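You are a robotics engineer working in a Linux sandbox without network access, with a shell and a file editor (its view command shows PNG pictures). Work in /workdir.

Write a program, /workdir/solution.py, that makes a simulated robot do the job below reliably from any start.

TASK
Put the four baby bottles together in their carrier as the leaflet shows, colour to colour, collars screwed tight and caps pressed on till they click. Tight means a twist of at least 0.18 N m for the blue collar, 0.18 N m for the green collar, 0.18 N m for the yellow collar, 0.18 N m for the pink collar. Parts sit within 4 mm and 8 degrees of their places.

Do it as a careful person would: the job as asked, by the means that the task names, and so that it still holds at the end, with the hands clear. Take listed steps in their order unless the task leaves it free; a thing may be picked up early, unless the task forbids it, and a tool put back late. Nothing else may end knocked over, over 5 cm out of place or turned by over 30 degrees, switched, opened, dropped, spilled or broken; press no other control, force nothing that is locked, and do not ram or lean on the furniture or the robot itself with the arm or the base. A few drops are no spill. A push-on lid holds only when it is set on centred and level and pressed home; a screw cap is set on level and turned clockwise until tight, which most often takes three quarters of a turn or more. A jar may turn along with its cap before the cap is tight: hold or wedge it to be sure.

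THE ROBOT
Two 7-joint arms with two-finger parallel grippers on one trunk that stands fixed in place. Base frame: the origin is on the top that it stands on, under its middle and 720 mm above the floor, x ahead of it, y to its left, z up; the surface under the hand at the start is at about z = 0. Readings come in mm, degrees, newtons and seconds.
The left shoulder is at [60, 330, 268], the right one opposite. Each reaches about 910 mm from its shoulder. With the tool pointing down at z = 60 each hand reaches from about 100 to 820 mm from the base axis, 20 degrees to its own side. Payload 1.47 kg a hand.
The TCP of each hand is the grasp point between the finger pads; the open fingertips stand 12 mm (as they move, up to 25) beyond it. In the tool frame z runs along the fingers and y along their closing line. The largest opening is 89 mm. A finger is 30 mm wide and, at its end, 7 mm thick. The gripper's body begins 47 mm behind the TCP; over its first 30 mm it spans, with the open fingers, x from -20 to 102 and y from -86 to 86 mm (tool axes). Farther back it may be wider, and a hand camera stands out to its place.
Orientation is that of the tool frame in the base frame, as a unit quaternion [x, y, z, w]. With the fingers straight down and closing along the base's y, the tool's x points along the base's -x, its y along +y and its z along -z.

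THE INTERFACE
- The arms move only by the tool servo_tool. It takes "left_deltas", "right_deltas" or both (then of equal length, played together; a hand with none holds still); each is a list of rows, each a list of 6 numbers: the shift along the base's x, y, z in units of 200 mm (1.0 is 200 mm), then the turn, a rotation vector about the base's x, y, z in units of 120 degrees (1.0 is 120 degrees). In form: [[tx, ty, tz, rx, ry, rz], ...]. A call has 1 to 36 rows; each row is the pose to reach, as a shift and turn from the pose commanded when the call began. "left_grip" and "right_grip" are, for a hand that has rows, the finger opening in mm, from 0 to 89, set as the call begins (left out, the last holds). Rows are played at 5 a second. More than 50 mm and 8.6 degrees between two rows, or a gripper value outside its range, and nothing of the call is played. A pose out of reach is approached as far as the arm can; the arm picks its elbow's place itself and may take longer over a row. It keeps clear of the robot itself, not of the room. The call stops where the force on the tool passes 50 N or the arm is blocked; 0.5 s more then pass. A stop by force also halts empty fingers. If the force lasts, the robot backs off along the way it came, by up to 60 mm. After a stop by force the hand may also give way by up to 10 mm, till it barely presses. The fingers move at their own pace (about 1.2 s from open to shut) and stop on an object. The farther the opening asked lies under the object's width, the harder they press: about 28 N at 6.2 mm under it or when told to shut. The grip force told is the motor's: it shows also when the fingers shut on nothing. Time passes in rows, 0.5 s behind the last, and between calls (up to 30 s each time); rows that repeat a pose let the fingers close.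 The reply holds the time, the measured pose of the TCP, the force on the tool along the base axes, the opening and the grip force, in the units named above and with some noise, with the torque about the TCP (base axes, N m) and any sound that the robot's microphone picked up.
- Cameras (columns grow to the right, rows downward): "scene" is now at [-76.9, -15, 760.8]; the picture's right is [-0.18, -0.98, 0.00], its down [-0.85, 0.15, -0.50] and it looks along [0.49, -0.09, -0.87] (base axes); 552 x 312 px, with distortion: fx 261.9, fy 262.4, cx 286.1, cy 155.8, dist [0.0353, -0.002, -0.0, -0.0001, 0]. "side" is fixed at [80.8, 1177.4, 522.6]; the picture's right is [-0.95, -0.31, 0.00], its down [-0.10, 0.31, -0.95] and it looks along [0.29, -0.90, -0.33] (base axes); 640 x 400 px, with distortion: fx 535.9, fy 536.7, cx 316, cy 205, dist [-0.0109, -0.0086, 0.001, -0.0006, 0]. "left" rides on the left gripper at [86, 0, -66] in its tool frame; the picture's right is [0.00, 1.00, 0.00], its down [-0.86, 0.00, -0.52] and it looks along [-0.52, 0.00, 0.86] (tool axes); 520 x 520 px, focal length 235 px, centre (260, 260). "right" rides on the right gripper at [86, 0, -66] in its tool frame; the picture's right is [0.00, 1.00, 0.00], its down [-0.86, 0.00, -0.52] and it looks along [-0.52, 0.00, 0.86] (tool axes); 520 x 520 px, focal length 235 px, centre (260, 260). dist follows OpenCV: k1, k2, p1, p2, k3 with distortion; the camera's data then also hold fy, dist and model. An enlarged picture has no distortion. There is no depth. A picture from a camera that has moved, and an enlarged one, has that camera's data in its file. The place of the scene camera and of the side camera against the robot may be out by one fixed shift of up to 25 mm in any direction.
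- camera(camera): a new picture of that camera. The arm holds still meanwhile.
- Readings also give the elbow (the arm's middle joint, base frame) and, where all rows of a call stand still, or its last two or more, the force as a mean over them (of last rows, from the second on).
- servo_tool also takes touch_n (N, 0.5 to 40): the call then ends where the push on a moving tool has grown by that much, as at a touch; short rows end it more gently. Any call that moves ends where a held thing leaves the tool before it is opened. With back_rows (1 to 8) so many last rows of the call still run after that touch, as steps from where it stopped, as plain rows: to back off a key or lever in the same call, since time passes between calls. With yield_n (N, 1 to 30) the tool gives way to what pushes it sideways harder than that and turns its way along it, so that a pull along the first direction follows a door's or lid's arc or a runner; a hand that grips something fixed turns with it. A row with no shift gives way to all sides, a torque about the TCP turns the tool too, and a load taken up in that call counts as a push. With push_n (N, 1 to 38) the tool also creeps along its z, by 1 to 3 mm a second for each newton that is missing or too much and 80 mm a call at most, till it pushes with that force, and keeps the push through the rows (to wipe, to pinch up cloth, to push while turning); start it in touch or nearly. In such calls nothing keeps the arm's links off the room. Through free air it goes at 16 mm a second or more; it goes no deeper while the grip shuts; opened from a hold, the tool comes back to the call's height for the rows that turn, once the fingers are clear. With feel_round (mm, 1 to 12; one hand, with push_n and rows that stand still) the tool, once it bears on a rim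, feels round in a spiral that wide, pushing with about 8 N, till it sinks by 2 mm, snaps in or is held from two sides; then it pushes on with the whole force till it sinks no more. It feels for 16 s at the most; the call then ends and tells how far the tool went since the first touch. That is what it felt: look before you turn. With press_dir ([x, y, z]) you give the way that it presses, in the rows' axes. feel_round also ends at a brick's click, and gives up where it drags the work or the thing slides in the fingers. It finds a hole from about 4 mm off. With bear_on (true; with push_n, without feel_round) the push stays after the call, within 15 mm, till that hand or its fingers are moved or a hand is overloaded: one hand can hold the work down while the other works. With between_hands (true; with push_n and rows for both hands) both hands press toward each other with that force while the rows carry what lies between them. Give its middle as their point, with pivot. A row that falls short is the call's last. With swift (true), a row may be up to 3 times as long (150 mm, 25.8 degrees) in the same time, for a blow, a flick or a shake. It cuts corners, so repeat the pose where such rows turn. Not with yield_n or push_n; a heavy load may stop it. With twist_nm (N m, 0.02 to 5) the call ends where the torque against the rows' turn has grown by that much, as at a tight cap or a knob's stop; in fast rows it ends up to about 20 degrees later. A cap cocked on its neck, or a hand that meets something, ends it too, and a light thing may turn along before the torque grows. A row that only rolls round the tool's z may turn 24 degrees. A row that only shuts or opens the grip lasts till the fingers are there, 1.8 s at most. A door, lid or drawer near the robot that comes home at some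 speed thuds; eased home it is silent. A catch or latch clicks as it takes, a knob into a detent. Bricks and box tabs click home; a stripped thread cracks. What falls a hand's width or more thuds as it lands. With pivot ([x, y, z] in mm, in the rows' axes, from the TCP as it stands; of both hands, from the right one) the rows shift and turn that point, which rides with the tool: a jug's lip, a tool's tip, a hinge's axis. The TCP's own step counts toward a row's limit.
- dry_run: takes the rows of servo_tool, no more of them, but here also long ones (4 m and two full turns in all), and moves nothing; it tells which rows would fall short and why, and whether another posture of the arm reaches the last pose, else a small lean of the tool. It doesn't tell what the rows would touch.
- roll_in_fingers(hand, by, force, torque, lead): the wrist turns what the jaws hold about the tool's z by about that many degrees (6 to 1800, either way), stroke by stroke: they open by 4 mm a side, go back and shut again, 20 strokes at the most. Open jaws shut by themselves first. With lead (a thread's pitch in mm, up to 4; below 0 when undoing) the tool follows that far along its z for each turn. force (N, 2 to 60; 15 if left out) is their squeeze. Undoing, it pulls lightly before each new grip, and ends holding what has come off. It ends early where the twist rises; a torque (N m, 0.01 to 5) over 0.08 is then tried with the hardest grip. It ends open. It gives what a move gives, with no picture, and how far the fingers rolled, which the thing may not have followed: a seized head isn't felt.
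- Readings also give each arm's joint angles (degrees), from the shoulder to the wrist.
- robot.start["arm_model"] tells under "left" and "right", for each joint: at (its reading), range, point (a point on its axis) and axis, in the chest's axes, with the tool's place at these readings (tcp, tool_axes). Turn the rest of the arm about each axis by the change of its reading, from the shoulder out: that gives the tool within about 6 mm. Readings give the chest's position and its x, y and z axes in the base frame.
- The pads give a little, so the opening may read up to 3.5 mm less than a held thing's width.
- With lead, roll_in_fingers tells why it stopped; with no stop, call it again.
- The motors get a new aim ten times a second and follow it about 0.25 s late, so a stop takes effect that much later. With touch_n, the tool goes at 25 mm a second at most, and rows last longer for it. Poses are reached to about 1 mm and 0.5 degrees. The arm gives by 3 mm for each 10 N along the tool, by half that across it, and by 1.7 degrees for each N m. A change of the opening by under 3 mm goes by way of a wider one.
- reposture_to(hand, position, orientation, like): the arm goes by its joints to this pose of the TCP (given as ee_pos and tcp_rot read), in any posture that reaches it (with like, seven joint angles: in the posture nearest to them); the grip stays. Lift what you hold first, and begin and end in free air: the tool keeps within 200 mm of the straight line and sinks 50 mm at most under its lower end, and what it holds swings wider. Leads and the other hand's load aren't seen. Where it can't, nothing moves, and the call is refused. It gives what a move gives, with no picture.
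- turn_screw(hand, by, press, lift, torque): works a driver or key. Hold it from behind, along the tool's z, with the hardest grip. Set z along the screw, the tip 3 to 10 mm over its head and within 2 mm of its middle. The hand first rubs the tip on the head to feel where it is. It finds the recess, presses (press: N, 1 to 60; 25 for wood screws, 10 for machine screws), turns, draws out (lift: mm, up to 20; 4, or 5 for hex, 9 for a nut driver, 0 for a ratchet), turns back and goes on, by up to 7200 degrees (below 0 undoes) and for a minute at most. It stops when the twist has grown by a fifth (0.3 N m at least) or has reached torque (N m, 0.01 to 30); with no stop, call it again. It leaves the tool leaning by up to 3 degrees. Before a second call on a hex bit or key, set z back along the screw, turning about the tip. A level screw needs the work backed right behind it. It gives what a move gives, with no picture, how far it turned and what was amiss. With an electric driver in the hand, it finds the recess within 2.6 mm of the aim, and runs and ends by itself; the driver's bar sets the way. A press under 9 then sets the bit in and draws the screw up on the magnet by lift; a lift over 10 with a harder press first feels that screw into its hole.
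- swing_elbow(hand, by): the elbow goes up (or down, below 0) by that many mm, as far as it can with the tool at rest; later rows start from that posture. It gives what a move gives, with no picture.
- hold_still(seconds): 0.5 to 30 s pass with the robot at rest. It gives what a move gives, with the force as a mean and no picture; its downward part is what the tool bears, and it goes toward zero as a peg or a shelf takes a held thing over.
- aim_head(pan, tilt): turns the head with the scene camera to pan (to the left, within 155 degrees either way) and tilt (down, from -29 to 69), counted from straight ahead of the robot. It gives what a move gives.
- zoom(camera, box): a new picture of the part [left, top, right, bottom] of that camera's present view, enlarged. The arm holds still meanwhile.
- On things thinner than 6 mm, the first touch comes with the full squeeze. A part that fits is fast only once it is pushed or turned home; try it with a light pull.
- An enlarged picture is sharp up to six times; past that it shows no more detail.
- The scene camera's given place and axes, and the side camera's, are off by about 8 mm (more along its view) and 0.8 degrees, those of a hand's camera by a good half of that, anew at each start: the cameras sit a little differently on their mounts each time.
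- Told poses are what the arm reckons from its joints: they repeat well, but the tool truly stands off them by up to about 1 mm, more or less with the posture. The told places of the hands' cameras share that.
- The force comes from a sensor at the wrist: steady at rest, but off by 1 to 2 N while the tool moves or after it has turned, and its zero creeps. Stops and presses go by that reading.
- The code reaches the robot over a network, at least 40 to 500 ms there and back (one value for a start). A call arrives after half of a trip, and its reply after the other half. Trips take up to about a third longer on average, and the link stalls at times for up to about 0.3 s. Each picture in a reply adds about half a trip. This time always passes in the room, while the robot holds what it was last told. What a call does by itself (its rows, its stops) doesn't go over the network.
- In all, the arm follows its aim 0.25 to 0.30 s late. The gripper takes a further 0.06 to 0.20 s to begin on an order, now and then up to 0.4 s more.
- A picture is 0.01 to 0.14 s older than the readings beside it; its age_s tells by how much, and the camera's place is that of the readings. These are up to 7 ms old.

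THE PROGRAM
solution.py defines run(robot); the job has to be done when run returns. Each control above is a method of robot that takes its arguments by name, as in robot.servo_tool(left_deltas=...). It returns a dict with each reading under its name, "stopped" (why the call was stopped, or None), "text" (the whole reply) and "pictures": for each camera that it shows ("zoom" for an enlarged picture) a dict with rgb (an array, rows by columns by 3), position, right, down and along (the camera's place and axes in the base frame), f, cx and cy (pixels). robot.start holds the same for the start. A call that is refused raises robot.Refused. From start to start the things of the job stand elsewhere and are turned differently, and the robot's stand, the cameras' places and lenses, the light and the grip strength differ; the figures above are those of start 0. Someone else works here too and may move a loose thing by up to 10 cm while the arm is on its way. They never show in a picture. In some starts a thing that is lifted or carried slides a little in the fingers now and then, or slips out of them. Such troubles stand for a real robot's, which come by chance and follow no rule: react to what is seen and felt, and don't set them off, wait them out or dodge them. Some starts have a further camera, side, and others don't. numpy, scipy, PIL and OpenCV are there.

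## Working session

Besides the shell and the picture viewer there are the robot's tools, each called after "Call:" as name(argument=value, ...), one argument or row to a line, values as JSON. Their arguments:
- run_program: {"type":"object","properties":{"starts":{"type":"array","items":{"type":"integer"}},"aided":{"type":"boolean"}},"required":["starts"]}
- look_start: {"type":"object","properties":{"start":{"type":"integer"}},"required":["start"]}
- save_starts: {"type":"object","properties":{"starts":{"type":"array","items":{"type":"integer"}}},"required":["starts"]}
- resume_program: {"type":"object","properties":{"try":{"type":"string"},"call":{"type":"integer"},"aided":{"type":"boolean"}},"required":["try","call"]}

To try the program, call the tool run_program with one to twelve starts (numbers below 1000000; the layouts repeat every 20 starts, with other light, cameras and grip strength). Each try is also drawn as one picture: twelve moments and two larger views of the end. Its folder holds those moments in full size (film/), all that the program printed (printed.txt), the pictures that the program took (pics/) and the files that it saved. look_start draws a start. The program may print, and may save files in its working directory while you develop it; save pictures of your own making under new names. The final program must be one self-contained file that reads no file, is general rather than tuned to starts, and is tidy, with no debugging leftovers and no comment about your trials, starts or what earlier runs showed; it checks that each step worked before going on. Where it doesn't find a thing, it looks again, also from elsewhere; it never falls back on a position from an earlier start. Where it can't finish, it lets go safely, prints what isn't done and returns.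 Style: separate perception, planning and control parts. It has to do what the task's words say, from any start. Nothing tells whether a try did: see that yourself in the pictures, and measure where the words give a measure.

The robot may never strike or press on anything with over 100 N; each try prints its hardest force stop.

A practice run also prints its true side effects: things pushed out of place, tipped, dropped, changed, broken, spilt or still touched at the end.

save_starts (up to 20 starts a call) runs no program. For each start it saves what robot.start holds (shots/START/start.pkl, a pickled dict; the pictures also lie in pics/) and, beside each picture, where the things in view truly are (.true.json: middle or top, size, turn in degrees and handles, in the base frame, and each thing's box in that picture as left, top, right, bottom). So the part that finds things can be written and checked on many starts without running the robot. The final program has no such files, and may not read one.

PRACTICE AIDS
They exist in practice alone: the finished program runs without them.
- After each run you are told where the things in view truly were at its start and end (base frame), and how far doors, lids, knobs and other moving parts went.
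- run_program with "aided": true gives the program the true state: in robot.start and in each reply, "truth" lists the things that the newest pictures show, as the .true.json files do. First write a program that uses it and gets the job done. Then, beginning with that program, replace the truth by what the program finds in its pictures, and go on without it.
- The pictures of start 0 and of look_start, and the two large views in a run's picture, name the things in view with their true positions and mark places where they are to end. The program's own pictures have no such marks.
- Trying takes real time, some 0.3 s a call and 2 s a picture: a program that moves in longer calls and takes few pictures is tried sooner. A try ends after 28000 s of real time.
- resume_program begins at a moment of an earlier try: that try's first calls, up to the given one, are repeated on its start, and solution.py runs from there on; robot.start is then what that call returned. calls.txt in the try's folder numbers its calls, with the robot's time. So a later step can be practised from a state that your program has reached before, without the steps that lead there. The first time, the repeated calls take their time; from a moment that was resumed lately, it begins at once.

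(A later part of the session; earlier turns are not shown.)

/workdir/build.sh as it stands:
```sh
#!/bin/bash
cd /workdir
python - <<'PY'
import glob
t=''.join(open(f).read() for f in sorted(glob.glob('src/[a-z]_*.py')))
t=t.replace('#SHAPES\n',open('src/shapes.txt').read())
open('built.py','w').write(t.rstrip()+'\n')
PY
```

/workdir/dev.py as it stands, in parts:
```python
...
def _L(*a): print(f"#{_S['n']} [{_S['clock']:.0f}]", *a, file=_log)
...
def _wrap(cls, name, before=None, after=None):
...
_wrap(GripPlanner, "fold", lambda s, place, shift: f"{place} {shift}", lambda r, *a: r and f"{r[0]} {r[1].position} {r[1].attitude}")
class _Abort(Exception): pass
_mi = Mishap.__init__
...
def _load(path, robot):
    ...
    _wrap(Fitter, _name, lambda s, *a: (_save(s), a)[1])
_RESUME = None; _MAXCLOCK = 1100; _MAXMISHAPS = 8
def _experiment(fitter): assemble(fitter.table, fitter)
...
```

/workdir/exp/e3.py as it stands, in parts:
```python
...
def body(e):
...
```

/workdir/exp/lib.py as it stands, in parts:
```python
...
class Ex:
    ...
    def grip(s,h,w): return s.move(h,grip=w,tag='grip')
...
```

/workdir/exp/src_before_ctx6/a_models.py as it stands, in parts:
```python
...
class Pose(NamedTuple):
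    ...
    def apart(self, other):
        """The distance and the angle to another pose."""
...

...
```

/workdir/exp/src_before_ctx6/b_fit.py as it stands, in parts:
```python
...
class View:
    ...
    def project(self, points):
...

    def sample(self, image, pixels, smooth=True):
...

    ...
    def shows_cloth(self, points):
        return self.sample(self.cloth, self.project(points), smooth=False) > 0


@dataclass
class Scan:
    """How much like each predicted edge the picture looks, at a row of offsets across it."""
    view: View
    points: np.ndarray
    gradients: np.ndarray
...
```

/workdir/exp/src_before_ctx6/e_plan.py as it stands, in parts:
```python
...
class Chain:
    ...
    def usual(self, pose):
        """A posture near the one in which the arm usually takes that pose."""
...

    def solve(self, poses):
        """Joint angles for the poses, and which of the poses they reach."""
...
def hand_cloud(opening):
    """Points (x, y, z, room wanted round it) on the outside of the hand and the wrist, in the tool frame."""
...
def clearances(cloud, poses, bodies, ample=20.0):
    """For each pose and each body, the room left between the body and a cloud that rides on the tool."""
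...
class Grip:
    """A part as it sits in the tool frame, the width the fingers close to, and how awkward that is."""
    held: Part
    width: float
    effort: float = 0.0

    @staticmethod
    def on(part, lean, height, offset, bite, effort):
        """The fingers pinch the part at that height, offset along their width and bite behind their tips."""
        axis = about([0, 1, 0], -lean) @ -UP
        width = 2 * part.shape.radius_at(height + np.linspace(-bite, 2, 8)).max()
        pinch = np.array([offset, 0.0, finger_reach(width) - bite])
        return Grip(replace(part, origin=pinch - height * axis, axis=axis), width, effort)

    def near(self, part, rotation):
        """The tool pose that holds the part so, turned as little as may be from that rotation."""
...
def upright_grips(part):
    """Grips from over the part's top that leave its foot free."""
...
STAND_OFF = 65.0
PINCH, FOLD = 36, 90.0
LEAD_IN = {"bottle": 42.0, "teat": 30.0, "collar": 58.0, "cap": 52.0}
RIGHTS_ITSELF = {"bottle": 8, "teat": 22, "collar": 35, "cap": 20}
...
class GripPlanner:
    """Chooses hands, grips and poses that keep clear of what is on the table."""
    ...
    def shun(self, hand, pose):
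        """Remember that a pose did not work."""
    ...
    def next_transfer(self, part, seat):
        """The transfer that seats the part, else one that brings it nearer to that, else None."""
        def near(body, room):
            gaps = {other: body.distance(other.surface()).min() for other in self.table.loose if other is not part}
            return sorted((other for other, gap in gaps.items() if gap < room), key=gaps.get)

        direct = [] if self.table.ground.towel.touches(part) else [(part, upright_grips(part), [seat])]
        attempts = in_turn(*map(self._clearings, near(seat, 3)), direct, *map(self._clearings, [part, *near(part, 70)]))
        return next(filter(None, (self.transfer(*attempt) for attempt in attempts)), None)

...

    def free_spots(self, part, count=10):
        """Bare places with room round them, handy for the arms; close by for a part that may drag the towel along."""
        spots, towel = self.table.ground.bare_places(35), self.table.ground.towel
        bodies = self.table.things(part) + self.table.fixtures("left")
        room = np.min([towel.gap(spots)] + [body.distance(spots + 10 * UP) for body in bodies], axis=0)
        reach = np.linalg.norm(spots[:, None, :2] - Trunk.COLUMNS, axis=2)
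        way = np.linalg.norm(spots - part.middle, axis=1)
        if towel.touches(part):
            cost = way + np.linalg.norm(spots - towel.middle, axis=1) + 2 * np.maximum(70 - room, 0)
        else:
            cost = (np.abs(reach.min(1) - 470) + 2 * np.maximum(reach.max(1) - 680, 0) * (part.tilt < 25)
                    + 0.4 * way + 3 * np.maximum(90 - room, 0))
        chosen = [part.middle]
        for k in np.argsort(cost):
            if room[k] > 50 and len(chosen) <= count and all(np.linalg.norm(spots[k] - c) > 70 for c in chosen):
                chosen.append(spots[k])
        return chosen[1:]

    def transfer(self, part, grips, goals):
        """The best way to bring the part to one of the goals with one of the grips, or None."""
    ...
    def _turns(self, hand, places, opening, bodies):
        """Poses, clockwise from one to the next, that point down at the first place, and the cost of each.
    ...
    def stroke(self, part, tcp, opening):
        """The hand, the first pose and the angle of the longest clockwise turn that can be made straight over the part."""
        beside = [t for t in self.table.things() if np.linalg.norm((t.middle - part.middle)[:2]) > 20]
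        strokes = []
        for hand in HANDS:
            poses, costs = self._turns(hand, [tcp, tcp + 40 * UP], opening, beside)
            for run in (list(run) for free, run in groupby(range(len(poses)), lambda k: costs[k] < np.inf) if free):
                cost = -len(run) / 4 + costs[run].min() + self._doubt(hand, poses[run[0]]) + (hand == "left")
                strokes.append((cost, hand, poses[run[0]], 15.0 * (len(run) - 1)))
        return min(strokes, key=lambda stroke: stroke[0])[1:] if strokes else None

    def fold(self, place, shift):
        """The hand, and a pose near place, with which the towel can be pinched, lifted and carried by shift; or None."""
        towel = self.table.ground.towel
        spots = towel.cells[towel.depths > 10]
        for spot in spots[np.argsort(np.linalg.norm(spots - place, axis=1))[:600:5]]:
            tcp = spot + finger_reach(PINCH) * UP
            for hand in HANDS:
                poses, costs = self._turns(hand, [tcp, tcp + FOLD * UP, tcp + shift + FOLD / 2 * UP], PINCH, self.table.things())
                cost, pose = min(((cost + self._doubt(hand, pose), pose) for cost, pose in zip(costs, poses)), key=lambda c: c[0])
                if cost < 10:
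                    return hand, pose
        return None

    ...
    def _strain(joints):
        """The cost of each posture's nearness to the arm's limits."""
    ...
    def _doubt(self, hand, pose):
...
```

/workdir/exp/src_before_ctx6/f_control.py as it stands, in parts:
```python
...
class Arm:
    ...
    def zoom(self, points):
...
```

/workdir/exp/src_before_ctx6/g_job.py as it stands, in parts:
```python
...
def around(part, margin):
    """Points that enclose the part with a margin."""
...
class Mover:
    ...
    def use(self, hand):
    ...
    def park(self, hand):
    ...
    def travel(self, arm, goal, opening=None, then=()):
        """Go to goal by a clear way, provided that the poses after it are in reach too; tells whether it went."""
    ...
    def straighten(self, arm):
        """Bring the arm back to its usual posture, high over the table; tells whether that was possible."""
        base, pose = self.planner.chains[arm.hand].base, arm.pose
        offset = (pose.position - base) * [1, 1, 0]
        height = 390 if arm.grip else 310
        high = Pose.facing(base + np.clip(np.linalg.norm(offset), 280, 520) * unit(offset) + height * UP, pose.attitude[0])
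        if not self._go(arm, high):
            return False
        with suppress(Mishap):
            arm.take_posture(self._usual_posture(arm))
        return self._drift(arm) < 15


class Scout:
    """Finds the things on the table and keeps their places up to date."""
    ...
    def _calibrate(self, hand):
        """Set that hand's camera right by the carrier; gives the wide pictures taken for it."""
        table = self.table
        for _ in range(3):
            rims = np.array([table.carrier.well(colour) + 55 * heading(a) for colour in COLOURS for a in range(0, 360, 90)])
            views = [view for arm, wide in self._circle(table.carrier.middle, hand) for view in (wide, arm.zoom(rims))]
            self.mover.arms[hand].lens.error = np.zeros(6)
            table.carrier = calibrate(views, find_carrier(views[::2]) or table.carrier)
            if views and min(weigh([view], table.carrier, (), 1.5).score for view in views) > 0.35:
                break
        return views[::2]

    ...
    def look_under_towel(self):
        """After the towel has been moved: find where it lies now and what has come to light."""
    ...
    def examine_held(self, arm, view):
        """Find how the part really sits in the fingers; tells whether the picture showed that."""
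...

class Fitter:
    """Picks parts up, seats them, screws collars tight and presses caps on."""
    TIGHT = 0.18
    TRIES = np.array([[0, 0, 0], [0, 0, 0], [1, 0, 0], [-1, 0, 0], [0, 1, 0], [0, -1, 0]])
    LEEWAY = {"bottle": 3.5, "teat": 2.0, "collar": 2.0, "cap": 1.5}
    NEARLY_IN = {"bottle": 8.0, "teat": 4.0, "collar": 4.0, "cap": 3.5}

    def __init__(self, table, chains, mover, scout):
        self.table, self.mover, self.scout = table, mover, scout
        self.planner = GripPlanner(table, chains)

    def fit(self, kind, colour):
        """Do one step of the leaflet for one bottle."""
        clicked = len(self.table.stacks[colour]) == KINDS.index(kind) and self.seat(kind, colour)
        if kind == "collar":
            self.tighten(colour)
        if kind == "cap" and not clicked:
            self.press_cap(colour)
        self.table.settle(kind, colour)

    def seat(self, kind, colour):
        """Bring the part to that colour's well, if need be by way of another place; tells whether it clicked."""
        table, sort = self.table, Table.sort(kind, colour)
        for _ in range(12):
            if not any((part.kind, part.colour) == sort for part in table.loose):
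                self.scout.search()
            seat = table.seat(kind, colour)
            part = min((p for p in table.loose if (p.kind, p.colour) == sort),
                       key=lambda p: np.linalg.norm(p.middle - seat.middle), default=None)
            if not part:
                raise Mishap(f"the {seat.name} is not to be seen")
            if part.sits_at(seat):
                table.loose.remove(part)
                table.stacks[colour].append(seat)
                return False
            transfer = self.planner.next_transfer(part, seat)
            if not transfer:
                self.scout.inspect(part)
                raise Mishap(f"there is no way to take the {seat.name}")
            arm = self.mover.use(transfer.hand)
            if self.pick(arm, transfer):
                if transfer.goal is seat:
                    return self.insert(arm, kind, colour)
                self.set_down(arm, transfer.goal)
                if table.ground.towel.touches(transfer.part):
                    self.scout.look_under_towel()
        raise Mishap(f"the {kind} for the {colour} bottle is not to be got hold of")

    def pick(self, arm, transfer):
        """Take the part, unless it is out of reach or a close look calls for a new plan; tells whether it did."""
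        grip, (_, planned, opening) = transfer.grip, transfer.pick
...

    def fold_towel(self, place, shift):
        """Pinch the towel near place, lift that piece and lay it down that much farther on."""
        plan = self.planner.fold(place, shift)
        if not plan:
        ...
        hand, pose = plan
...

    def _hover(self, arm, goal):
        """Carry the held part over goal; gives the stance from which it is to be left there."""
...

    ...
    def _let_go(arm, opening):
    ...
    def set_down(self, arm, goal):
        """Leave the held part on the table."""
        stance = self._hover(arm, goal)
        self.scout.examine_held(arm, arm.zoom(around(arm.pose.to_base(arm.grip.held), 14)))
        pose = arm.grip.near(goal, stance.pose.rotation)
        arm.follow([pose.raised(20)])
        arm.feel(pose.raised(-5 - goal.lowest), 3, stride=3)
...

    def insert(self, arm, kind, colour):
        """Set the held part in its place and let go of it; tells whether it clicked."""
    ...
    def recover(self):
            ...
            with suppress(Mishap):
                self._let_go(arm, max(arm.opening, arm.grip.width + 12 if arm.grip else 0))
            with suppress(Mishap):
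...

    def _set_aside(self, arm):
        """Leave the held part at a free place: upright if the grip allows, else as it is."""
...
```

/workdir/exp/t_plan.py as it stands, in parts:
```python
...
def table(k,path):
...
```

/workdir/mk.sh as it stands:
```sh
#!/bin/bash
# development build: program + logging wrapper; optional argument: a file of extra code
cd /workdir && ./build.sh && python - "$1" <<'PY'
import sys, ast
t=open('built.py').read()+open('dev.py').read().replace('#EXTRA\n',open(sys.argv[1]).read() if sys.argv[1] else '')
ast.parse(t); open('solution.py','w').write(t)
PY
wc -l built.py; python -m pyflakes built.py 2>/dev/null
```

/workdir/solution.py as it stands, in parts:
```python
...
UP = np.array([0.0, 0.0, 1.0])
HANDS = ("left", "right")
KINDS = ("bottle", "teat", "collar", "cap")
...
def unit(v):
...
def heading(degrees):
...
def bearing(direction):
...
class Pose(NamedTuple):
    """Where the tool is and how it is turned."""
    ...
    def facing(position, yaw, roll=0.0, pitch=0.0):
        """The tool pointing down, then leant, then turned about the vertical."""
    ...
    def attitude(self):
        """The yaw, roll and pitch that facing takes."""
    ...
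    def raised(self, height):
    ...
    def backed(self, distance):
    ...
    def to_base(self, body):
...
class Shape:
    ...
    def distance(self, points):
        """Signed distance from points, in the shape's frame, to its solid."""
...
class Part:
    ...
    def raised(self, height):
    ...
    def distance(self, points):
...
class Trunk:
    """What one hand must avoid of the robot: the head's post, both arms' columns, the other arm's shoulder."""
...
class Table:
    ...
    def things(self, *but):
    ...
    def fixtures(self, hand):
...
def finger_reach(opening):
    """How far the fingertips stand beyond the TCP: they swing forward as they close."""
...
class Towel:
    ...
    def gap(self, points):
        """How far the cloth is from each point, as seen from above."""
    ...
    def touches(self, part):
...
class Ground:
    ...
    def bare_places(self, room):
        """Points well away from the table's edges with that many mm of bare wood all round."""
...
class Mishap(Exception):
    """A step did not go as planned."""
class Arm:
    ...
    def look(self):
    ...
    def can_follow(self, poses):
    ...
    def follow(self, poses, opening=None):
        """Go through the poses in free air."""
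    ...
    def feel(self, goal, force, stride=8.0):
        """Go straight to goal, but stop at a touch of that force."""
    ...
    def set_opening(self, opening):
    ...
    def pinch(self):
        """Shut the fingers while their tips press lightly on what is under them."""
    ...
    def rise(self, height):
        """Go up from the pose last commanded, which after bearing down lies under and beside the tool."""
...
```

```bash
cd /workdir && python - <<'PY'
def sub(p, old, new, n=1):
    t=open(p).read(); assert t.count(old)>=1, (p, old[:50]); open(p,'w').write(t.replace(old,new,n))
def between(p,a,b):
    t=open(p).read(); i=t.index(a); return t[i:t.index(b,i)]
sub('src/b_fit.py','''        return self.sample(self.cloth, self.project(points), smooth=False) > 0
''','''        return self.sample(self.cloth, self.project(points), smooth=False) > 0

    def shows_cloth_aloft(self):
        """Whether there is cloth about as high as the camera, or higher."""
        pixels = np.argwhere(self.cloth.T) - self.centre
        rays = unit(np.c_[pixels, np.full(len(pixels), self.focal)]) @ self.axes.T
        return (rays[:, 2] > -0.15).sum() > 0.001 * self.cloth.size
''')
P='src/e_plan.py'
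sub(P,"PINCH, FOLD = 36, 90.0\n","PINCH, REACH_IN = 36, 170.0\n")
sub(P,'''        direct = [] if self.table.ground.towel.touches(part) else [(part, upright_grips(part), [seat])]
''','''        direct = [(part, upright_grips(part), [seat])]
''')
sub(P,between(P,'    def free_spots(','        chosen = [part.middle]'),'''    def free_spots(self, part, count=10):
        """Bare places with room round them, handy for the arms."""
        spots = self.table.ground.bare_places(35)
        bodies = self.table.things(part) + self.table.fixtures("left")
        room = np.min([self.table.ground.towel.gap(spots)] + [body.distance(spots + 10 * UP) for body in bodies], axis=0)
        reach = np.linalg.norm(spots[:, None, :2] - Trunk.COLUMNS, axis=2)
        cost = (np.abs(reach.min(1) - 470) + 2 * np.maximum(reach.max(1) - 680, 0) * (part.tilt < 25)
                + 0.4 * np.linalg.norm(spots - part.middle, axis=1) + 3 * np.maximum(90 - room, 0))
''')
sub(P,between(P,'    def fold(self','    @staticmethod\n    def _tenable'),'''    def fold(self, place, target):
        """The hand, and a pose near place, with which the towel can be pinched and carried over target; or None."""
        towel = self.table.ground.towel
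        spots = towel.cells[towel.depths > 10]
        for spot in spots[np.argsort(np.linalg.norm(spots - place, axis=1))[:600:5]]:
            tcp = spot + finger_reach(PINCH) * UP
            for hand in HANDS:
                poses, costs = self._turns(hand, [tcp, tcp + 120 * UP, target + 120 * UP], PINCH, self.table.things())
                cost, pose = min(((cost + self._doubt(hand, pose), pose) for cost, pose in zip(costs, poses)), key=lambda c: c[0])
                if cost < 10:
                    return hand, pose
        return None

    def meetings(self, hand, pose, held):
        """Pairs of poses, ever nearer to the other arm: of the hand with its part aloft, and of the other hand under that."""
        other = HANDS[1 - HANDS.index(hand)]
        own, helping = self.chains[hand], self.chains[other]
        toward = unit((helping.base - pose.position) * [1, 1, 0])
        drop = 65 - Pose.facing(np.zeros(3), 0).to_base(held).lowest
        yaws = [yaw for yaw in pose.attitude[0] + np.array([0, 45, -45, 90, -90, 135, -135]) if heading(yaw) @ toward > -0.3]
        for shift in range(0, 400, 30):
            spot = pose.position * [1, 1, 0] + shift * toward
            holds = [Pose.facing(spot + height * UP, bearing(-toward) + turn, 0, -60)
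                     for height, turn in product((130, 160, 190), (-30, 30, -45, 45))]
            ways = holds + [hold.backed(REACH_IN) for hold in holds]
            joints, reached = helping.solve(ways)
            room = clearances(hand_cloud(88), ways, self.table.things() + self.table.fixtures(other)).min(1)
            fit = (reached & (self._strain(joints) < 6) & (room > 10)).reshape(2, -1).all(0)
            if fit.any():
                hold = holds[fit.argmax()]
                tops = [Pose.facing(hold.position + drop * UP + 15 * toward, yaw) for yaw in yaws]
                wrist = own.usual(pose)[6] + own.side * (np.array(yaws) - pose.attitude[0])
                yield from islice(((top, hold) for top, roll in zip(tops, wrist) if abs(roll) < 150), 1)

''')
G='src/g_job.py'
sub(G,between(G,'    def fold_towel(','    def _hover('),'')
sub(G,'''class Fitter:
''','''class Draper:
    """Deals with the towel: gets parts out of it, and lays it back where it was."""

    def __init__(self, table, planner, mover, scout):
        self.table, self.planner, self.mover, self.scout = table, planner, mover, scout
        self.home = None

    def _note_home(self):
        self.home = self.table.ground.towel.middle if self.home is None else self.home

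    def strip(self, arm):
        """Lift the held part; if cloth comes along, the other hand holds that back while the part is drawn out of it."""
        self._note_home()
        helper = self.mover.arms[HANDS[1 - HANDS.index(arm.hand)]]
        top, hold = self._meet(arm, helper)
        for _ in range(4):
            if not helper.look().shows_cloth_aloft():
                self.mover.park(helper.hand)
                return
            helper.follow([hold])
            helper.set_opening(0)
            try:
                arm.feel(top.raised(120), 6)
            finally:
                helper.set_opening(88)
                helper.follow([hold.backed(REACH_IN)])
            arm.follow([top])
        self.mover.park(helper.hand)
        raise Mishap(f"the towel does not come off the {arm.grip.held.name}")

    def _meet(self, arm, helper):
        """Bring the held part aloft and the other hand before it; gives the poses at which they will work."""
        for top, hold in islice(self.planner.meetings(arm.hand, arm.pose, arm.grip.held), 5):
            way = [arm.pose.raised(max(top.position[2] - arm.pose.position[2], 0)), top.raised(60), top]
            if arm.can_follow(way):
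                arm.follow(way)
                self.mover.parked.discard(helper.hand)
                if self.mover.travel(helper, hold.backed(REACH_IN), 88, then=[hold]):
                    return top, hold
        raise Mishap(f"the hands cannot meet to free the {arm.grip.held.name} from the towel")

    def put_back(self):
        """If the towel has been moved, gather it up where it lay."""
        if self.home is None:
            return
        self.scout.look_under_towel()
        for _ in range(5):
            towel = self.table.ground.towel
            if towel.middle is None or np.linalg.norm(self.home - towel.middle) < 22:
                break
            back = unit(self.home - towel.middle)
            self._fold(towel.cells[(towel.cells @ back).argmin()], self.home + 20 * back)
        self.home = None

    def _fold(self, place, target):
        """Pinch the towel near place, lift that piece and let it down over target."""
        plan = self.planner.fold(place, target)
        if not plan:
            raise Mishap("the towel is not to be got hold of")
        hand, pose = plan
        arm = self.mover.use(hand)
        self.planner.shun(hand, pose)
        height = np.clip(np.linalg.norm(target - place), 90, 200)
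        over = Pose(target + pose.position[2] * UP, pose.rotation)
        if self.mover.travel(arm, pose.raised(90), PINCH, then=[pose]):
            arm.feel(pose.raised(-3), 5)
            arm.pinch()
            arm.rise(40)
            arm.follow([pose.raised(height), over.raised(height), over.raised(80)])
            arm.feel(over.raised(45), 3)
            arm.set_opening(PINCH + 10)
            arm.follow([over.raised(150)])
            self.scout.look_under_towel()


class Fitter:
''')
sub(G,'''        self.planner = GripPlanner(table, chains)
''','''        self.planner = GripPlanner(table, chains)
        self.draper = Draper(table, self.planner, mover, scout)
''')
sub(G,'''        clicked = len(self.table.stacks[colour]) == KINDS.index(kind) and self.seat(kind, colour)
''','''        self.draper.put_back()
        clicked = len(self.table.stacks[colour]) == KINDS.index(kind) and self.seat(kind, colour)
''')
sub(G,'''                if transfer.goal is seat:
                    return self.insert(arm, kind, colour)
                self.set_down(arm, transfer.goal)
                if table.ground.towel.touches(transfer.part):
                    self.scout.look_under_towel()
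''','''                if table.ground.towel.touches(transfer.part):
                    self.draper.strip(arm)
                if transfer.goal is seat:
                    return self.insert(arm, kind, colour)
                self.set_down(arm, transfer.goal)
''')
sub(G,'''self._let_go(arm, max(arm.opening, arm.grip.width + 12 if arm.grip else 0))''','''self._let_go(arm, min(max(arm.opening, arm.grip.width if arm.grip else 0) + 12, 88))''')
sub(G,'''    for hand in HANDS:
        with suppress(Mishap):
            mover.park(hand)
''','''    with suppress(Mishap):
        fitter.draper.put_back()
    for hand in HANDS:
        with suppress(Mishap):
            mover.park(hand)
''')
sub('dev.py','''class _Abort(''','''_wrap(View, "shows_cloth_aloft", None, lambda r, s: r)
_wrap(Draper, "_meet", None, lambda r, *a: f"{r[0].position} {r[0].attitude} {r[1].position} {r[1].attitude}")
_wrap(Draper, "strip", lambda s, arm: arm.grip.held.name)
class _Abort(''')
sub('dev.py','_MAXCLOCK = 1100','_MAXCLOCK = 1800')
PY
./mk.sh && cat > exp/pl11.py <<'EOF'
import sys; sys.path.insert(0,'/workdir')
import os; os.chdir('/tmp')
import importlib.util, numpy as np, time, glob
spec=importlib.util.spec_from_file_location('solution','/workdir/solution.py'); S=importlib.util.module_from_spec(spec); sys.modules['solution']=S; spec.loader.exec_module(S)
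for path in ('020_start33/state_141','020_start24/state_137'):
    f=S._load(f'/workdir/runs/{path}.pkl',None); arm=f.mover.arms['right']
    for pose in (arm.pose, S.Pose.facing([560,-550,50],120)):
        print(path, pose.position, pose.attitude)
        for top,hold in list(f.planner.meetings('right',pose,arm.grip.held))[:4]:
            print('  ',top.position,top.attitude,hold.position,hold.attitude,f.planner.chains['left'].solve([hold])[0].round(),f.planner.chains['right'].solve([top])[0][0,6].round())
EOF
python exp/pl11.py
```

```text
2348 built.py
python3.13: can't open file '/workdir/exp/pl11.py': [Errno 2] No such file or directory
```

```bash
cd /workdir && echo "true" >> mk.sh; cat > exp/pl11.py <<'EOF'
import sys; sys.path.insert(0,'/workdir')
import os; os.chdir('/tmp')
import importlib.util, numpy as np, time, glob
spec=importlib.util.spec_from_file_location('solution','/workdir/solution.py'); S=importlib.util.module_from_spec(spec); sys.modules['solution']=S; spec.loader.exec_module(S)
for path in ('020_start33/state_141','020_start24/state_137'):
    f=S._load(f'/workdir/runs/{path}.pkl',None); arm=f.mover.arms['right']
    for pose in (arm.pose, S.Pose.facing([560,-550,50],120)):
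        print(path, pose.position, pose.attitude)
        for top,hold in list(f.planner.meetings('right',pose,arm.grip.held))[:4]:
            print('  ',top.position,top.attitude,hold.position,hold.attitude,f.planner.chains['left'].solve([hold])[0].round(),f.planner.chains['right'].solve([top])[0][0,6].round())
EOF
python exp/pl11.py
```

```text
020_start33/state_141 [ 533.6 -444.2   53.7] [-50.9  -0.3  -8.9]
   [ 510.1 -405.8  220.2] [-140.9    0.     0. ] [ 517.9 -418.6  130. ] [-88.5   0.  -60. ] [[ 50.  82.  20.  26.  37.  30. 110.]] -49.0
   [ 494.5 -380.2  220.2] [-140.9    0.     0. ] [ 502.3 -393.   130. ] [-88.5   0.  -60. ] [[43. 67. 27. 55. 47. 19. 95.]] -46.0
   [ 478.8 -354.6  220.2] [-140.9    0.     0. ] [ 486.6 -367.4  130. ] [-88.5   0.  -60. ] [[38. 60. 31. 68. 56. 15. 84.]] -42.0
   [ 463.2 -329.   220.2] [-140.9    0.     0. ] [ 471.  -341.8  130. ] [-88.5   0.  -60. ] [[34. 55. 34. 78. 66. 13. 74.]] -39.0
020_start33/state_141 [ 560. -550.   50.] [120.   0.   0.]
   [ 478.5 -406.5  220.2] [120.   0.   0.] [ 485.9 -419.6  130. ] [-90.4   0.  -60. ] [[ 47.  72.  24.  46.  44.  23. 100.]] 50.0
   [ 463.7 -380.5  220.2] [120.   0.   0.] [ 471.1 -393.5  130. ] [-90.4   0.  -60. ] [[42. 63. 29. 62. 52. 17. 89.]] 53.0
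   [ 448.9 -354.4  220.2] [120.   0.   0.] [ 456.3 -367.4  130. ] [-90.4   0.  -60. ] [[37. 57. 33. 73. 61. 13. 79.]] 56.0
   [ 434.  -328.3  220.2] [120.   0.   0.] [ 441.4 -341.3  130. ] [-90.4   0.  -60. ] [[34. 52. 35. 82. 71. 12. 68.]] 60.0
020_start24/state_137 [ 441.2 -428.6   58.5] [120.4  -0.2   0. ]
   [ 434.5 -415.2  228.7] [120.4   0.    0. ] [ 441.2 -428.6  130. ] [-93.3  -0.  -60. ] [[48. 67. 26. 54. 47. 20. 95.]] 47.0
   [ 421.  -388.4  228.7] [120.4   0.    0. ] [ 427.7 -401.8  130. ] [-93.3  -0.  -60. ] [[43. 60. 31. 68. 55. 15. 85.]] 50.0
   [ 407.5 -361.6  228.7] [120.4   0.    0. ] [ 414.3 -375.   130. ] [-93.3  -0.  -60. ] [[39. 55. 34. 77. 65. 13. 75.]] 54.0
   [ 394.1 -334.8  228.7] [120.4   0.    0. ] [ 400.8 -348.2  130. ] [-93.3  -0.  -60. ] [[36. 50. 35. 85. 76. 12. 64.]] 59.0
020_start24/state_137 [ 560. -550.   50.] [120.   0.   0.]
   [ 478.5 -406.5  228.7] [120.   0.   0.] [ 485.9 -419.6  130. ] [-90.4  -0.  -60. ] [[ 47.  72.  24.  46.  43.  23. 100.]] 50.0
   [ 463.7 -380.4  228.7] [120.   0.   0.] [ 471.1 -393.5  130. ] [-90.4  -0.  -60. ] [[42. 63. 29. 62. 52. 17. 89.]] 53.0
   [ 448.9 -354.4  228.7] [120.   0.   0.] [ 456.3 -367.4  130. ] [-90.4  -0.  -60. ] [[37. 57. 33. 73. 61. 13. 79.]] 56.0
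   [ 434.1 -328.3  228.7] [120.   0.   0.] [ 441.5 -341.3  130. ] [-90.4  -0.  -60. ] [[34. 52. 35. 82. 71. 12. 68.]] 60.0
```

```bash
cd /workdir && cat > exp/e13.py <<'EOF'
_RESUME = "/workdir/runs/020_start33/state_141.pkl"
def _experiment(fitter):
    fitter.draper = Draper(fitter.table, fitter.planner, fitter.mover, fitter.scout)
    arm = fitter.mover.use("right")
    fitter.draper.strip(arm)
    fitter._set_aside(arm)
    _L("HOME", fitter.draper.home)
    fitter.draper.put_back()
    fitter.mover.park("right")
EOF
./mk.sh exp/e13.py
```

```text
2348 built.py
```

Call:
resume_program(
  try="020_start33",
  call=141,
  aided=false,
)

```text
start 33: the program ran to its end; ended at 283 s after 24 calls; force stops 0; side effects: red towel was pushed out of place; picture: runs/023_start33/film.png
truly, at the start (base frame, mm): bottle carrier middle [359.0, 13.0, 15.0], turned -90.0 degrees; blue baby bottle middle [486.0, 24.0, 55.0], turned 62.0 degrees; rubber teat middle [366.0, 336.0, 30.0], turned 91.0 degrees; green baby bottle middle [438.0, 398.0, 63.0], turned 9.0 degrees; rubber teat middle [482.0, 320.0, 30.0], turned -94.0 degrees; yellow baby bottle middle [631.0, 323.0, 55.0], turned -98.0 degrees; rubber teat middle [282.0, 417.0, 30.0], turned 91.0 degrees; pink baby bottle middle [365.0, 419.0, 63.0], turned -89.0 degrees; rubber teat middle [185.0, 368.0, 22.0], turned 7.0 degrees; blue collar middle [287.0, -207.0, 18.0], turned 90.0 degrees; blue bottle cap middle [385.0, -214.0, 31.0], turned -39.0 degrees; green collar middle [535.0, -447.0, 13.0], turned -136.0 degrees; green bottle cap middle [476.0, -127.0, 23.0], turned -149.0 degrees; yellow collar middle [581.0, -205.0, 10.0], turned -125.0 degrees; yellow bottle cap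 middle [369.0, -365.0, 31.0], turned -72.0 degrees; pink collar middle [187.0, -120.0, 10.0], turned -113.0 degrees
truly, at the end (base frame, mm): bottle carrier middle [359.0, 13.0, 15.0], turned -90.0 degrees; blue baby bottle middle [486.0, 24.0, 55.0], turned 62.0 degrees; rubber teat middle [366.0, 336.0, 30.0], turned 91.0 degrees; green baby bottle middle [438.0, 398.0, 63.0], turned 9.0 degrees; rubber teat middle [482.0, 320.0, 30.0], turned -94.0 degrees; yellow baby bottle middle [631.0, 323.0, 55.0], turned -98.0 degrees; rubber teat middle [282.0, 417.0, 30.0], turned 91.0 degrees; pink baby bottle middle [365.0, 419.0, 63.0], turned -89.0 degrees; rubber teat middle [185.0, 368.0, 22.0], turned 7.0 degrees; blue collar middle [287.0, -207.0, 18.0], turned 90.0 degrees; blue bottle cap middle [385.0, -214.0, 31.0], turned -39.0 degrees; green collar middle [480.0, 134.0, 10.0], turned 140.0 degrees; green bottle cap middle [476.0, -127.0, 23.0], turned -149.0 degrees; yellow collar middle [581.0, -205.0, 10.0], turned -125.0 degrees; yellow bottle cap middle [369.0, -365.0, 31.0], turned -72.0 degrees; pink collar middle [187.0, -120.0, 10.0], turned -113.0 degrees
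 ~~~~~~~~~~~~~~~~~^^^^^
  File "solution.py", line 2305, in _set_aside
    return self.set_down(arm, goal)
           ~~~~~~~~~~~~~^^^^^^^^^^^
  File "solution.py", line 2176, in set_down
    self._let_go(arm, stance.opening)
    ~~~~~~~~~~~~^^^^^^^^^^^^^^^^^^^^^
  File "solution.py", line 2164, in _let_go
    arm.follow([arm.pose.backed(STAND_OFF)])
    ~~~~~~~~~~^^^^^^^^^^^^^^^^^^^^^^^^^^^^^^
  File "solution.py", line 1674, in follow
    raise Mishap(f"the {self.hand} hand did not get through: {stopped or 'out of reach'}")
<run_path>.Mishap: the right hand did not get through: out of reach

calls 165 pics 3 clock 283 real 281 cpu 2 MB 123 cpus 2
```

```bash
cd /workdir && grep -v "zoom\|camera" runs/023_start33/log.txt | grep "^#" | cut -c1-210 | sed 's/  */ /g' && ./pw 023_start33 1 999 -
```

```text
#141 [226] strip green collar
#143 [231] r 22 {} [ 510.5 -405.4 220.2] [-141. 0. -0.] F [0.2, -0.3, -0.1] Mz -0.04 w 49.9 q [-25 -2 16 120 0 61 -49] 
#143 [231] straighten left drift 64
#145 [234] l 6 {} [389.3 -72. 310.7] [-80. 0. -0.] F [0.5, -0.6, -0.3] Mz -0.02 w 88.9 q [ -7 17 67 94 -16 80 162] 
#146 [236] l 0 {} reposture_to [389.1 -72.4 310.7] [-80. 0. -0.] F [0.5, -0.4, -0.1] Mz -0.02 w 88.9 q [ 49 8 2 94 0 78 151] 
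#146 [236] straighten -> True
#148 [239] l 9 {'left_grip': 88.0} [ 514.1 -271.6 214.4] [-88. -0. -60.] F [0.7, -0.3, 0.0] Mz -0.1 w 88.9 q [28 39 26 87 66 25 80] 
#148 [239] _meet -> [ 510.1 -405.8 220.2] [-140.9 0. 0. ] [ 517.9 -418.6 130. ] [-88.5 0. -60. ]
#149 [239] shows_cloth_aloft -> True
#150 [242] l 6 {} [ 518.8 -417.4 131.2] [-89. 0. -60.] F [1.9, 1.9, 0.2] Mz -0.15 w 88.9 q [ 51 83 13 24 45 32 108] 
#151 [248] l 1 {'left_grip': 0.0} [ 518.7 -417.5 131.5] [-89. 0. -60.] F [2.7, 2.1, 0.2] Mz -0.22 w 4.4 q [ 51 83 14 24 45 32 108] 
#152 [254] r 17 {'touch_n': 6} [ 510.4 -405.1 339.9] [-141. 0. -0.] F [0.1, 0.3, -0.1] Mz 0.0 w 49.9 q [-24 -4 14 103 1 81 -49] 
#153 [256] l 1 {'left_grip': 88.0} [ 517.7 -418.2 130.3] [-89. 0. -60.] F [0.3, -0.1, 0.2] Mz -0.04 w 88.0 q [ 51 82 14 26 45 31 108] 
#154 [259] l 6 {} [ 514.2 -270.8 215.4] [-89. -0. -60.] F [0.6, -0.3, 0.1] Mz -0.08 w 88.0 q [31 38 23 86 69 27 78] 
#155 [261] r 6 {} [ 510. -405.4 219.7] [-141. -1. 0.] F [0.1, 0.1, 0.1] Mz 0.0 w 49.9 q [-24 -2 14 120 1 62 -50] 
#156 [261] shows_cloth_aloft -> False
#158 [268] l 28 {} [180.3 559.8 350. ] [-118. 0. 0.] F [0.9, -0.6, -0.2] Mz -0.02 w 88.0 q [-24 -48 -23 132 -16 94 21] 
#160 [275] r 27 {} [479.8 131.8 83.1] [-135. 0. -0.] F [0.2, 0.0, 0.1] Mz 0.01 w 49.9 q [ 26 43 30 86 -24 58 17] 
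#161 [275] close snug 0.48 score 0.83/89 green collar [478.3 130.1 66.5] t20.3 moved [-1.5 -1.7 -0.9]
#161 [275] examine_held -> True origin [ 1. -0.2 25.5] lean -20.3 roll 1.7
#162 [278] r 4 {} [485.6 137. 44. ] [-135. 1. -21.] F [0.0, 0.2, 0.2] Mz -0.01 w 49.9 q [ 43 76 24 26 -22 100 8] 
#163 [280] r 10 {'touch_n': 3} [485.6 138.6 27.4] [-135. 2. -20.] F [0.2, -0.4, 0.7] Mz 0.01 w 49.9 q [ 41 76 25 30 -23 97 9] stopped in row 8: touch
#164 [282] r 1 {'right_grip': 63.0} [485.6 138.6 27.4] [-135. 2. -20.] F [0.0, -0.2, 0.0] Mz 0.0 w 62.7 q [ 41 76 25 30 -23 97 9] 
#165 [283] r 3 {} [486.7 139.1 37.4] [-135. 2. -20.] F [-0.1, -0.1, 0.0] Mz 0.01 w 62.7 q [46 75 9 28 -9 98 5] right hand out of reach, approached as far as the arm can: row 1 (row 1: the arm is stre
#165 [283] MISHAP the right hand did not get through: out of reach
#165 [283] Traceback (most recent call last):
['33 #178', '33 #186', '33 #192']
```

View /workdir/runs/023_start33/film.png

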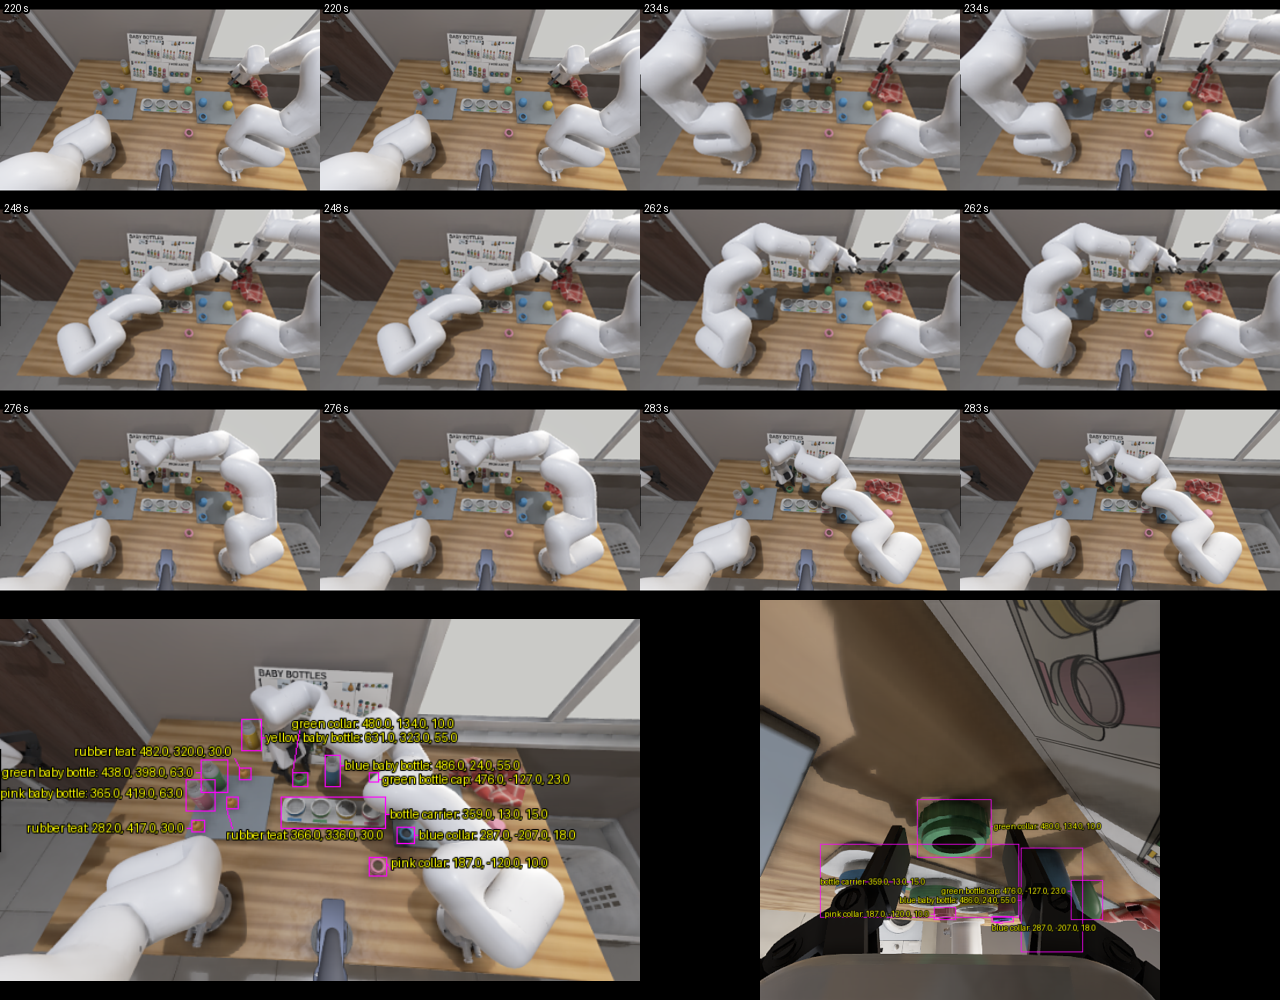

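```bash
cd /workdir && cat > exp/ed.py <<'EOF'
def sub(p, old, new, n=1):
    t=open(p).read(); assert t.count(old)>=1, (p, old[:60]); open(p,'w').write(t.replace(old,new,n))
def between(p,a,b):
    t=open(p).read(); i=t.index(a); return t[i:t.index(b,i)]
A,B,C,D,P,F,G=('/workdir/src/'+n+'.py' for n in 'a_models b_fit c_find d_find e_plan f_control g_job'.split())
EOF
python - <<'PY'
exec(open('/workdir/exp/ed.py').read())
sub(P,"drop = 65 - Pose","drop = 82 - Pose")
sub(P,"drop * UP + 15 * toward","drop * UP")
sub(P,"(130, 160, 190), (-30","(135, 160, 190), (-30")
sub(P,"(self._strain(joints) < 6)","(self._strain(joints) < 2)")
sub(G,between(G,'        stance = self._hover(arm, goal)\n        self.scout.examine_held','        arm.follow([pose.raised(20)])'),'''        for _ in range(3):
            stance = self._hover(arm, goal)
            self.scout.examine_held(arm, arm.zoom(around(arm.pose.to_base(arm.grip.held), 14)))
            pose = arm.grip.near(goal, stance.pose.rotation)
            if (pose.apart(stance.pose) < (10, 8)).all():
                break
''')
PY
./mk.sh exp/e13.py; python exp/pl11.py | head -3
```

```text
2351 built.py
020_start33/state_141 [ 533.6 -444.2   53.7] [-50.9  -0.3  -8.9]
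   [ 517.9 -418.6  242.2] [-140.9    0.     0. ] [ 517.9 -418.6  135. ] [-88.5   0.  -60. ] [[ 50.  81.  20.  27.  38.  30. 110.]] -50.0
   [ 502.3 -393.   242.2] [-140.9    0.     0. ] [ 502.3 -393.   135. ] [-88.5   0.  -60. ] [[43. 66. 26. 55. 48. 20. 95.]] -47.0
```

Call:
resume_program(
  try="020_start33",
  call=141,
  aided=false,
)

```text
start 33: the program ran to its end; ended at 598 s after 161 calls; force stops 0; side effects: red towel was pushed out of place; picture: runs/024_start33/film.png
truly, at the start (base frame, mm): bottle carrier middle [359.0, 13.0, 15.0], turned -90.0 degrees; blue baby bottle middle [486.0, 24.0, 55.0], turned 62.0 degrees; rubber teat middle [366.0, 336.0, 30.0], turned 91.0 degrees; green baby bottle middle [438.0, 398.0, 63.0], turned 9.0 degrees; rubber teat middle [482.0, 320.0, 30.0], turned -94.0 degrees; yellow baby bottle middle [631.0, 323.0, 55.0], turned -98.0 degrees; rubber teat middle [282.0, 417.0, 30.0], turned 91.0 degrees; pink baby bottle middle [365.0, 419.0, 63.0], turned -89.0 degrees; rubber teat middle [185.0, 368.0, 22.0], turned 7.0 degrees; blue collar middle [287.0, -207.0, 18.0], turned 90.0 degrees; blue bottle cap middle [385.0, -214.0, 31.0], turned -39.0 degrees; green collar middle [535.0, -447.0, 13.0], turned -136.0 degrees; green bottle cap middle [476.0, -127.0, 23.0], turned -149.0 degrees; yellow collar middle [581.0, -205.0, 10.0], turned -125.0 degrees; yellow bottle cap middle [369.0, -365.0, 31.0], turned -72.0 degrees; pink collar middle [187.0, -120.0, 10.0], turned -113.0 degrees
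truly, at the end (base frame, mm): bottle carrier middle [359.0, 13.0, 15.0], turned -90.0 degrees; blue baby bottle middle [486.0, 24.0, 55.0], turned 62.0 degrees; rubber teat middle [366.0, 336.0, 30.0], turned 91.0 degrees; green baby bottle middle [438.0, 398.0, 63.0], turned 9.0 degrees; rubber teat middle [482.0, 320.0, 30.0], turned -94.0 degrees; yellow baby bottle middle [631.0, 323.0, 55.0], turned -98.0 degrees; rubber teat middle [282.0, 417.0, 30.0], turned 91.0 degrees; pink baby bottle middle [365.0, 419.0, 63.0], turned -89.0 degrees; rubber teat middle [185.0, 368.0, 22.0], turned 7.0 degrees; blue collar middle [287.0, -207.0, 18.0], turned 90.0 degrees; blue bottle cap middle [385.0, -214.0, 31.0], turned -39.0 degrees; green collar middle [480.0, 133.0, 10.0], turned 139.0 degrees; green bottle cap middle [476.0, -127.0, 23.0], turned -149.0 degrees; yellow collar middle [581.0, -205.0, 10.0], turned -125.0 degrees; yellow bottle cap middle [369.0, -365.0, 31.0], turned -72.0 degrees; pink collar middle [187.0, -120.0, 10.0], turned -113.0 degrees
calls 302 pics 29 clock 598 real 981 cpu 41 MB 161 cpus 2
```

```bash
cd /workdir; grep "HOME\|trace_towel\|fold\|MISHAP\|aloft\|examine_held\|left_grip': 0\|push_n" runs/024_start33/log.txt | cut -c1-150 | sed 's/  */ /g'; ./pv 024_start33 175 200 225 250 275 295 2>&1 | tail -1
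```

```text
#149 [240] shows_cloth_aloft -> True
#151 [245] l 1 {'left_grip': 0.0} [ 517.2 -419.8 135.4] [-89. -0. -60.] F [0.4, 0.0, 0.5] Mz -0.06 w 2.4 q [ 52 82 12 24 46 32 109] 
#156 [258] shows_cloth_aloft -> True
#158 [263] l 1 {'left_grip': 0.0} [ 518. -418.4 135.1] [-89. -0. -60.] F [0.5, -0.1, 0.2] Mz -0.06 w 2.4 q [ 53 81 7 26 53 33 107] 
#163 [276] shows_cloth_aloft -> True
#165 [281] l 1 {'left_grip': 0.0} [ 517.9 -418.2 135. ] [-89. -0. -60.] F [0.6, 0.3, -0.2] Mz -0.09 w 2.0 q [ 53 81 6 25 54 33 107] 
#170 [294] shows_cloth_aloft -> False
#175 [309] examine_held -> True origin [-1. -0. 25.5] lean -2.1 roll 0.3
#179 [317] HOME [ 542.3 -564.5 0. ]
#191 [336] trace_towel -> 4 views, middle [ 496.8 -391.1 0. ] cells 1761 touching []
#191 [336] fold [ 404. -300. 0.] [ 547.4 -583.8 0. ]
#191 [336] fold -> right [ 412. -308. 24.2] [-176.4 0. 0. ]
#195 [349] r 8 {'push_n': 7, 'right_grip': 0.0} [ 412.4 -308.7 32.2] [-176. 0. -0.] F [-3.7, -0.6, 8.5] Mz 0.01 w 0.0 q [-45 4 47 153 -
#212 [379] trace_towel -> 4 views, middle [ 497.7 -396. 0. ] cells 1677 touching []
#212 [379] fold [ 432. -316. 0.] [ 547.4 -583.8 0. ]
#212 [379] fold -> right [ 436. -324. 24.2] [150.9 0. 0. ]
#216 [393] r 8 {'push_n': 7, 'right_grip': 0.0} [ 437.6 -324.8 37.1] [151. 0. 0.] F [-0.7, -0.1, 8.2] Mz 0.01 w 5.3 q [-36 6 36 148 -9 
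#233 [422] trace_towel -> 4 views, middle [ 591.1 -586.7 0. ] cells 1132 touching []
#233 [422] fold [ 668. -580. 0.] [ 524.1 -556.2 0. ]
#233 [422] fold -> right [ 620. -588. 24.2] [20.3 0. 0. ]
#238 [445] r 8 {'push_n': 7, 'right_grip': 0.0} [ 622.9 -588.2 31.7] [21. -0. -0.] F [0.8, 0.8, 7.1] Mz 0.02 w 6.4 q [-23 42 -2 90 2 48 13
#255 [485] trace_towel -> 4 views, middle [ 504.7 -551. 0. ] cells 1383 touching []
#255 [485] fold [ 400. -524. 0.] [ 561.1 -571.3 0. ]
#255 [485] fold -> right [ 408. -528. 24.2] [150.4 0. 0. ]
#259 [499] r 8 {'push_n': 7, 'right_grip': 0.0} [ 410. -529.6 26.7] [151. -0. 1.] F [1.2, 0.2, 5.8] Mz 0.02 w 3.3 q [-55 12 24 143 -10 26
#276 [527] trace_towel -> 4 views, middle [ 560.4 -591.6 0. ] cells 1047 touching []
#276 [527] fold [ 572. -668. 0.] [ 531.2 -547.9 0. ]
#276 [527] fold -> right [ 572. -656. 24.2] [147.5 0. 0. ]
#280 [542] r 8 {'push_n': 7, 'right_grip': 0.0} [ 574.2 -658.2 30.1] [147. -0. 1.] F [-0.2, -0.9, 6.5] Mz -0.01 w 2.9 q [-45 42 15 93 -13 
#300 [592] trace_towel -> 4 views, middle [ 537.1 -585.7 0. ] cells 1172 touching []
```

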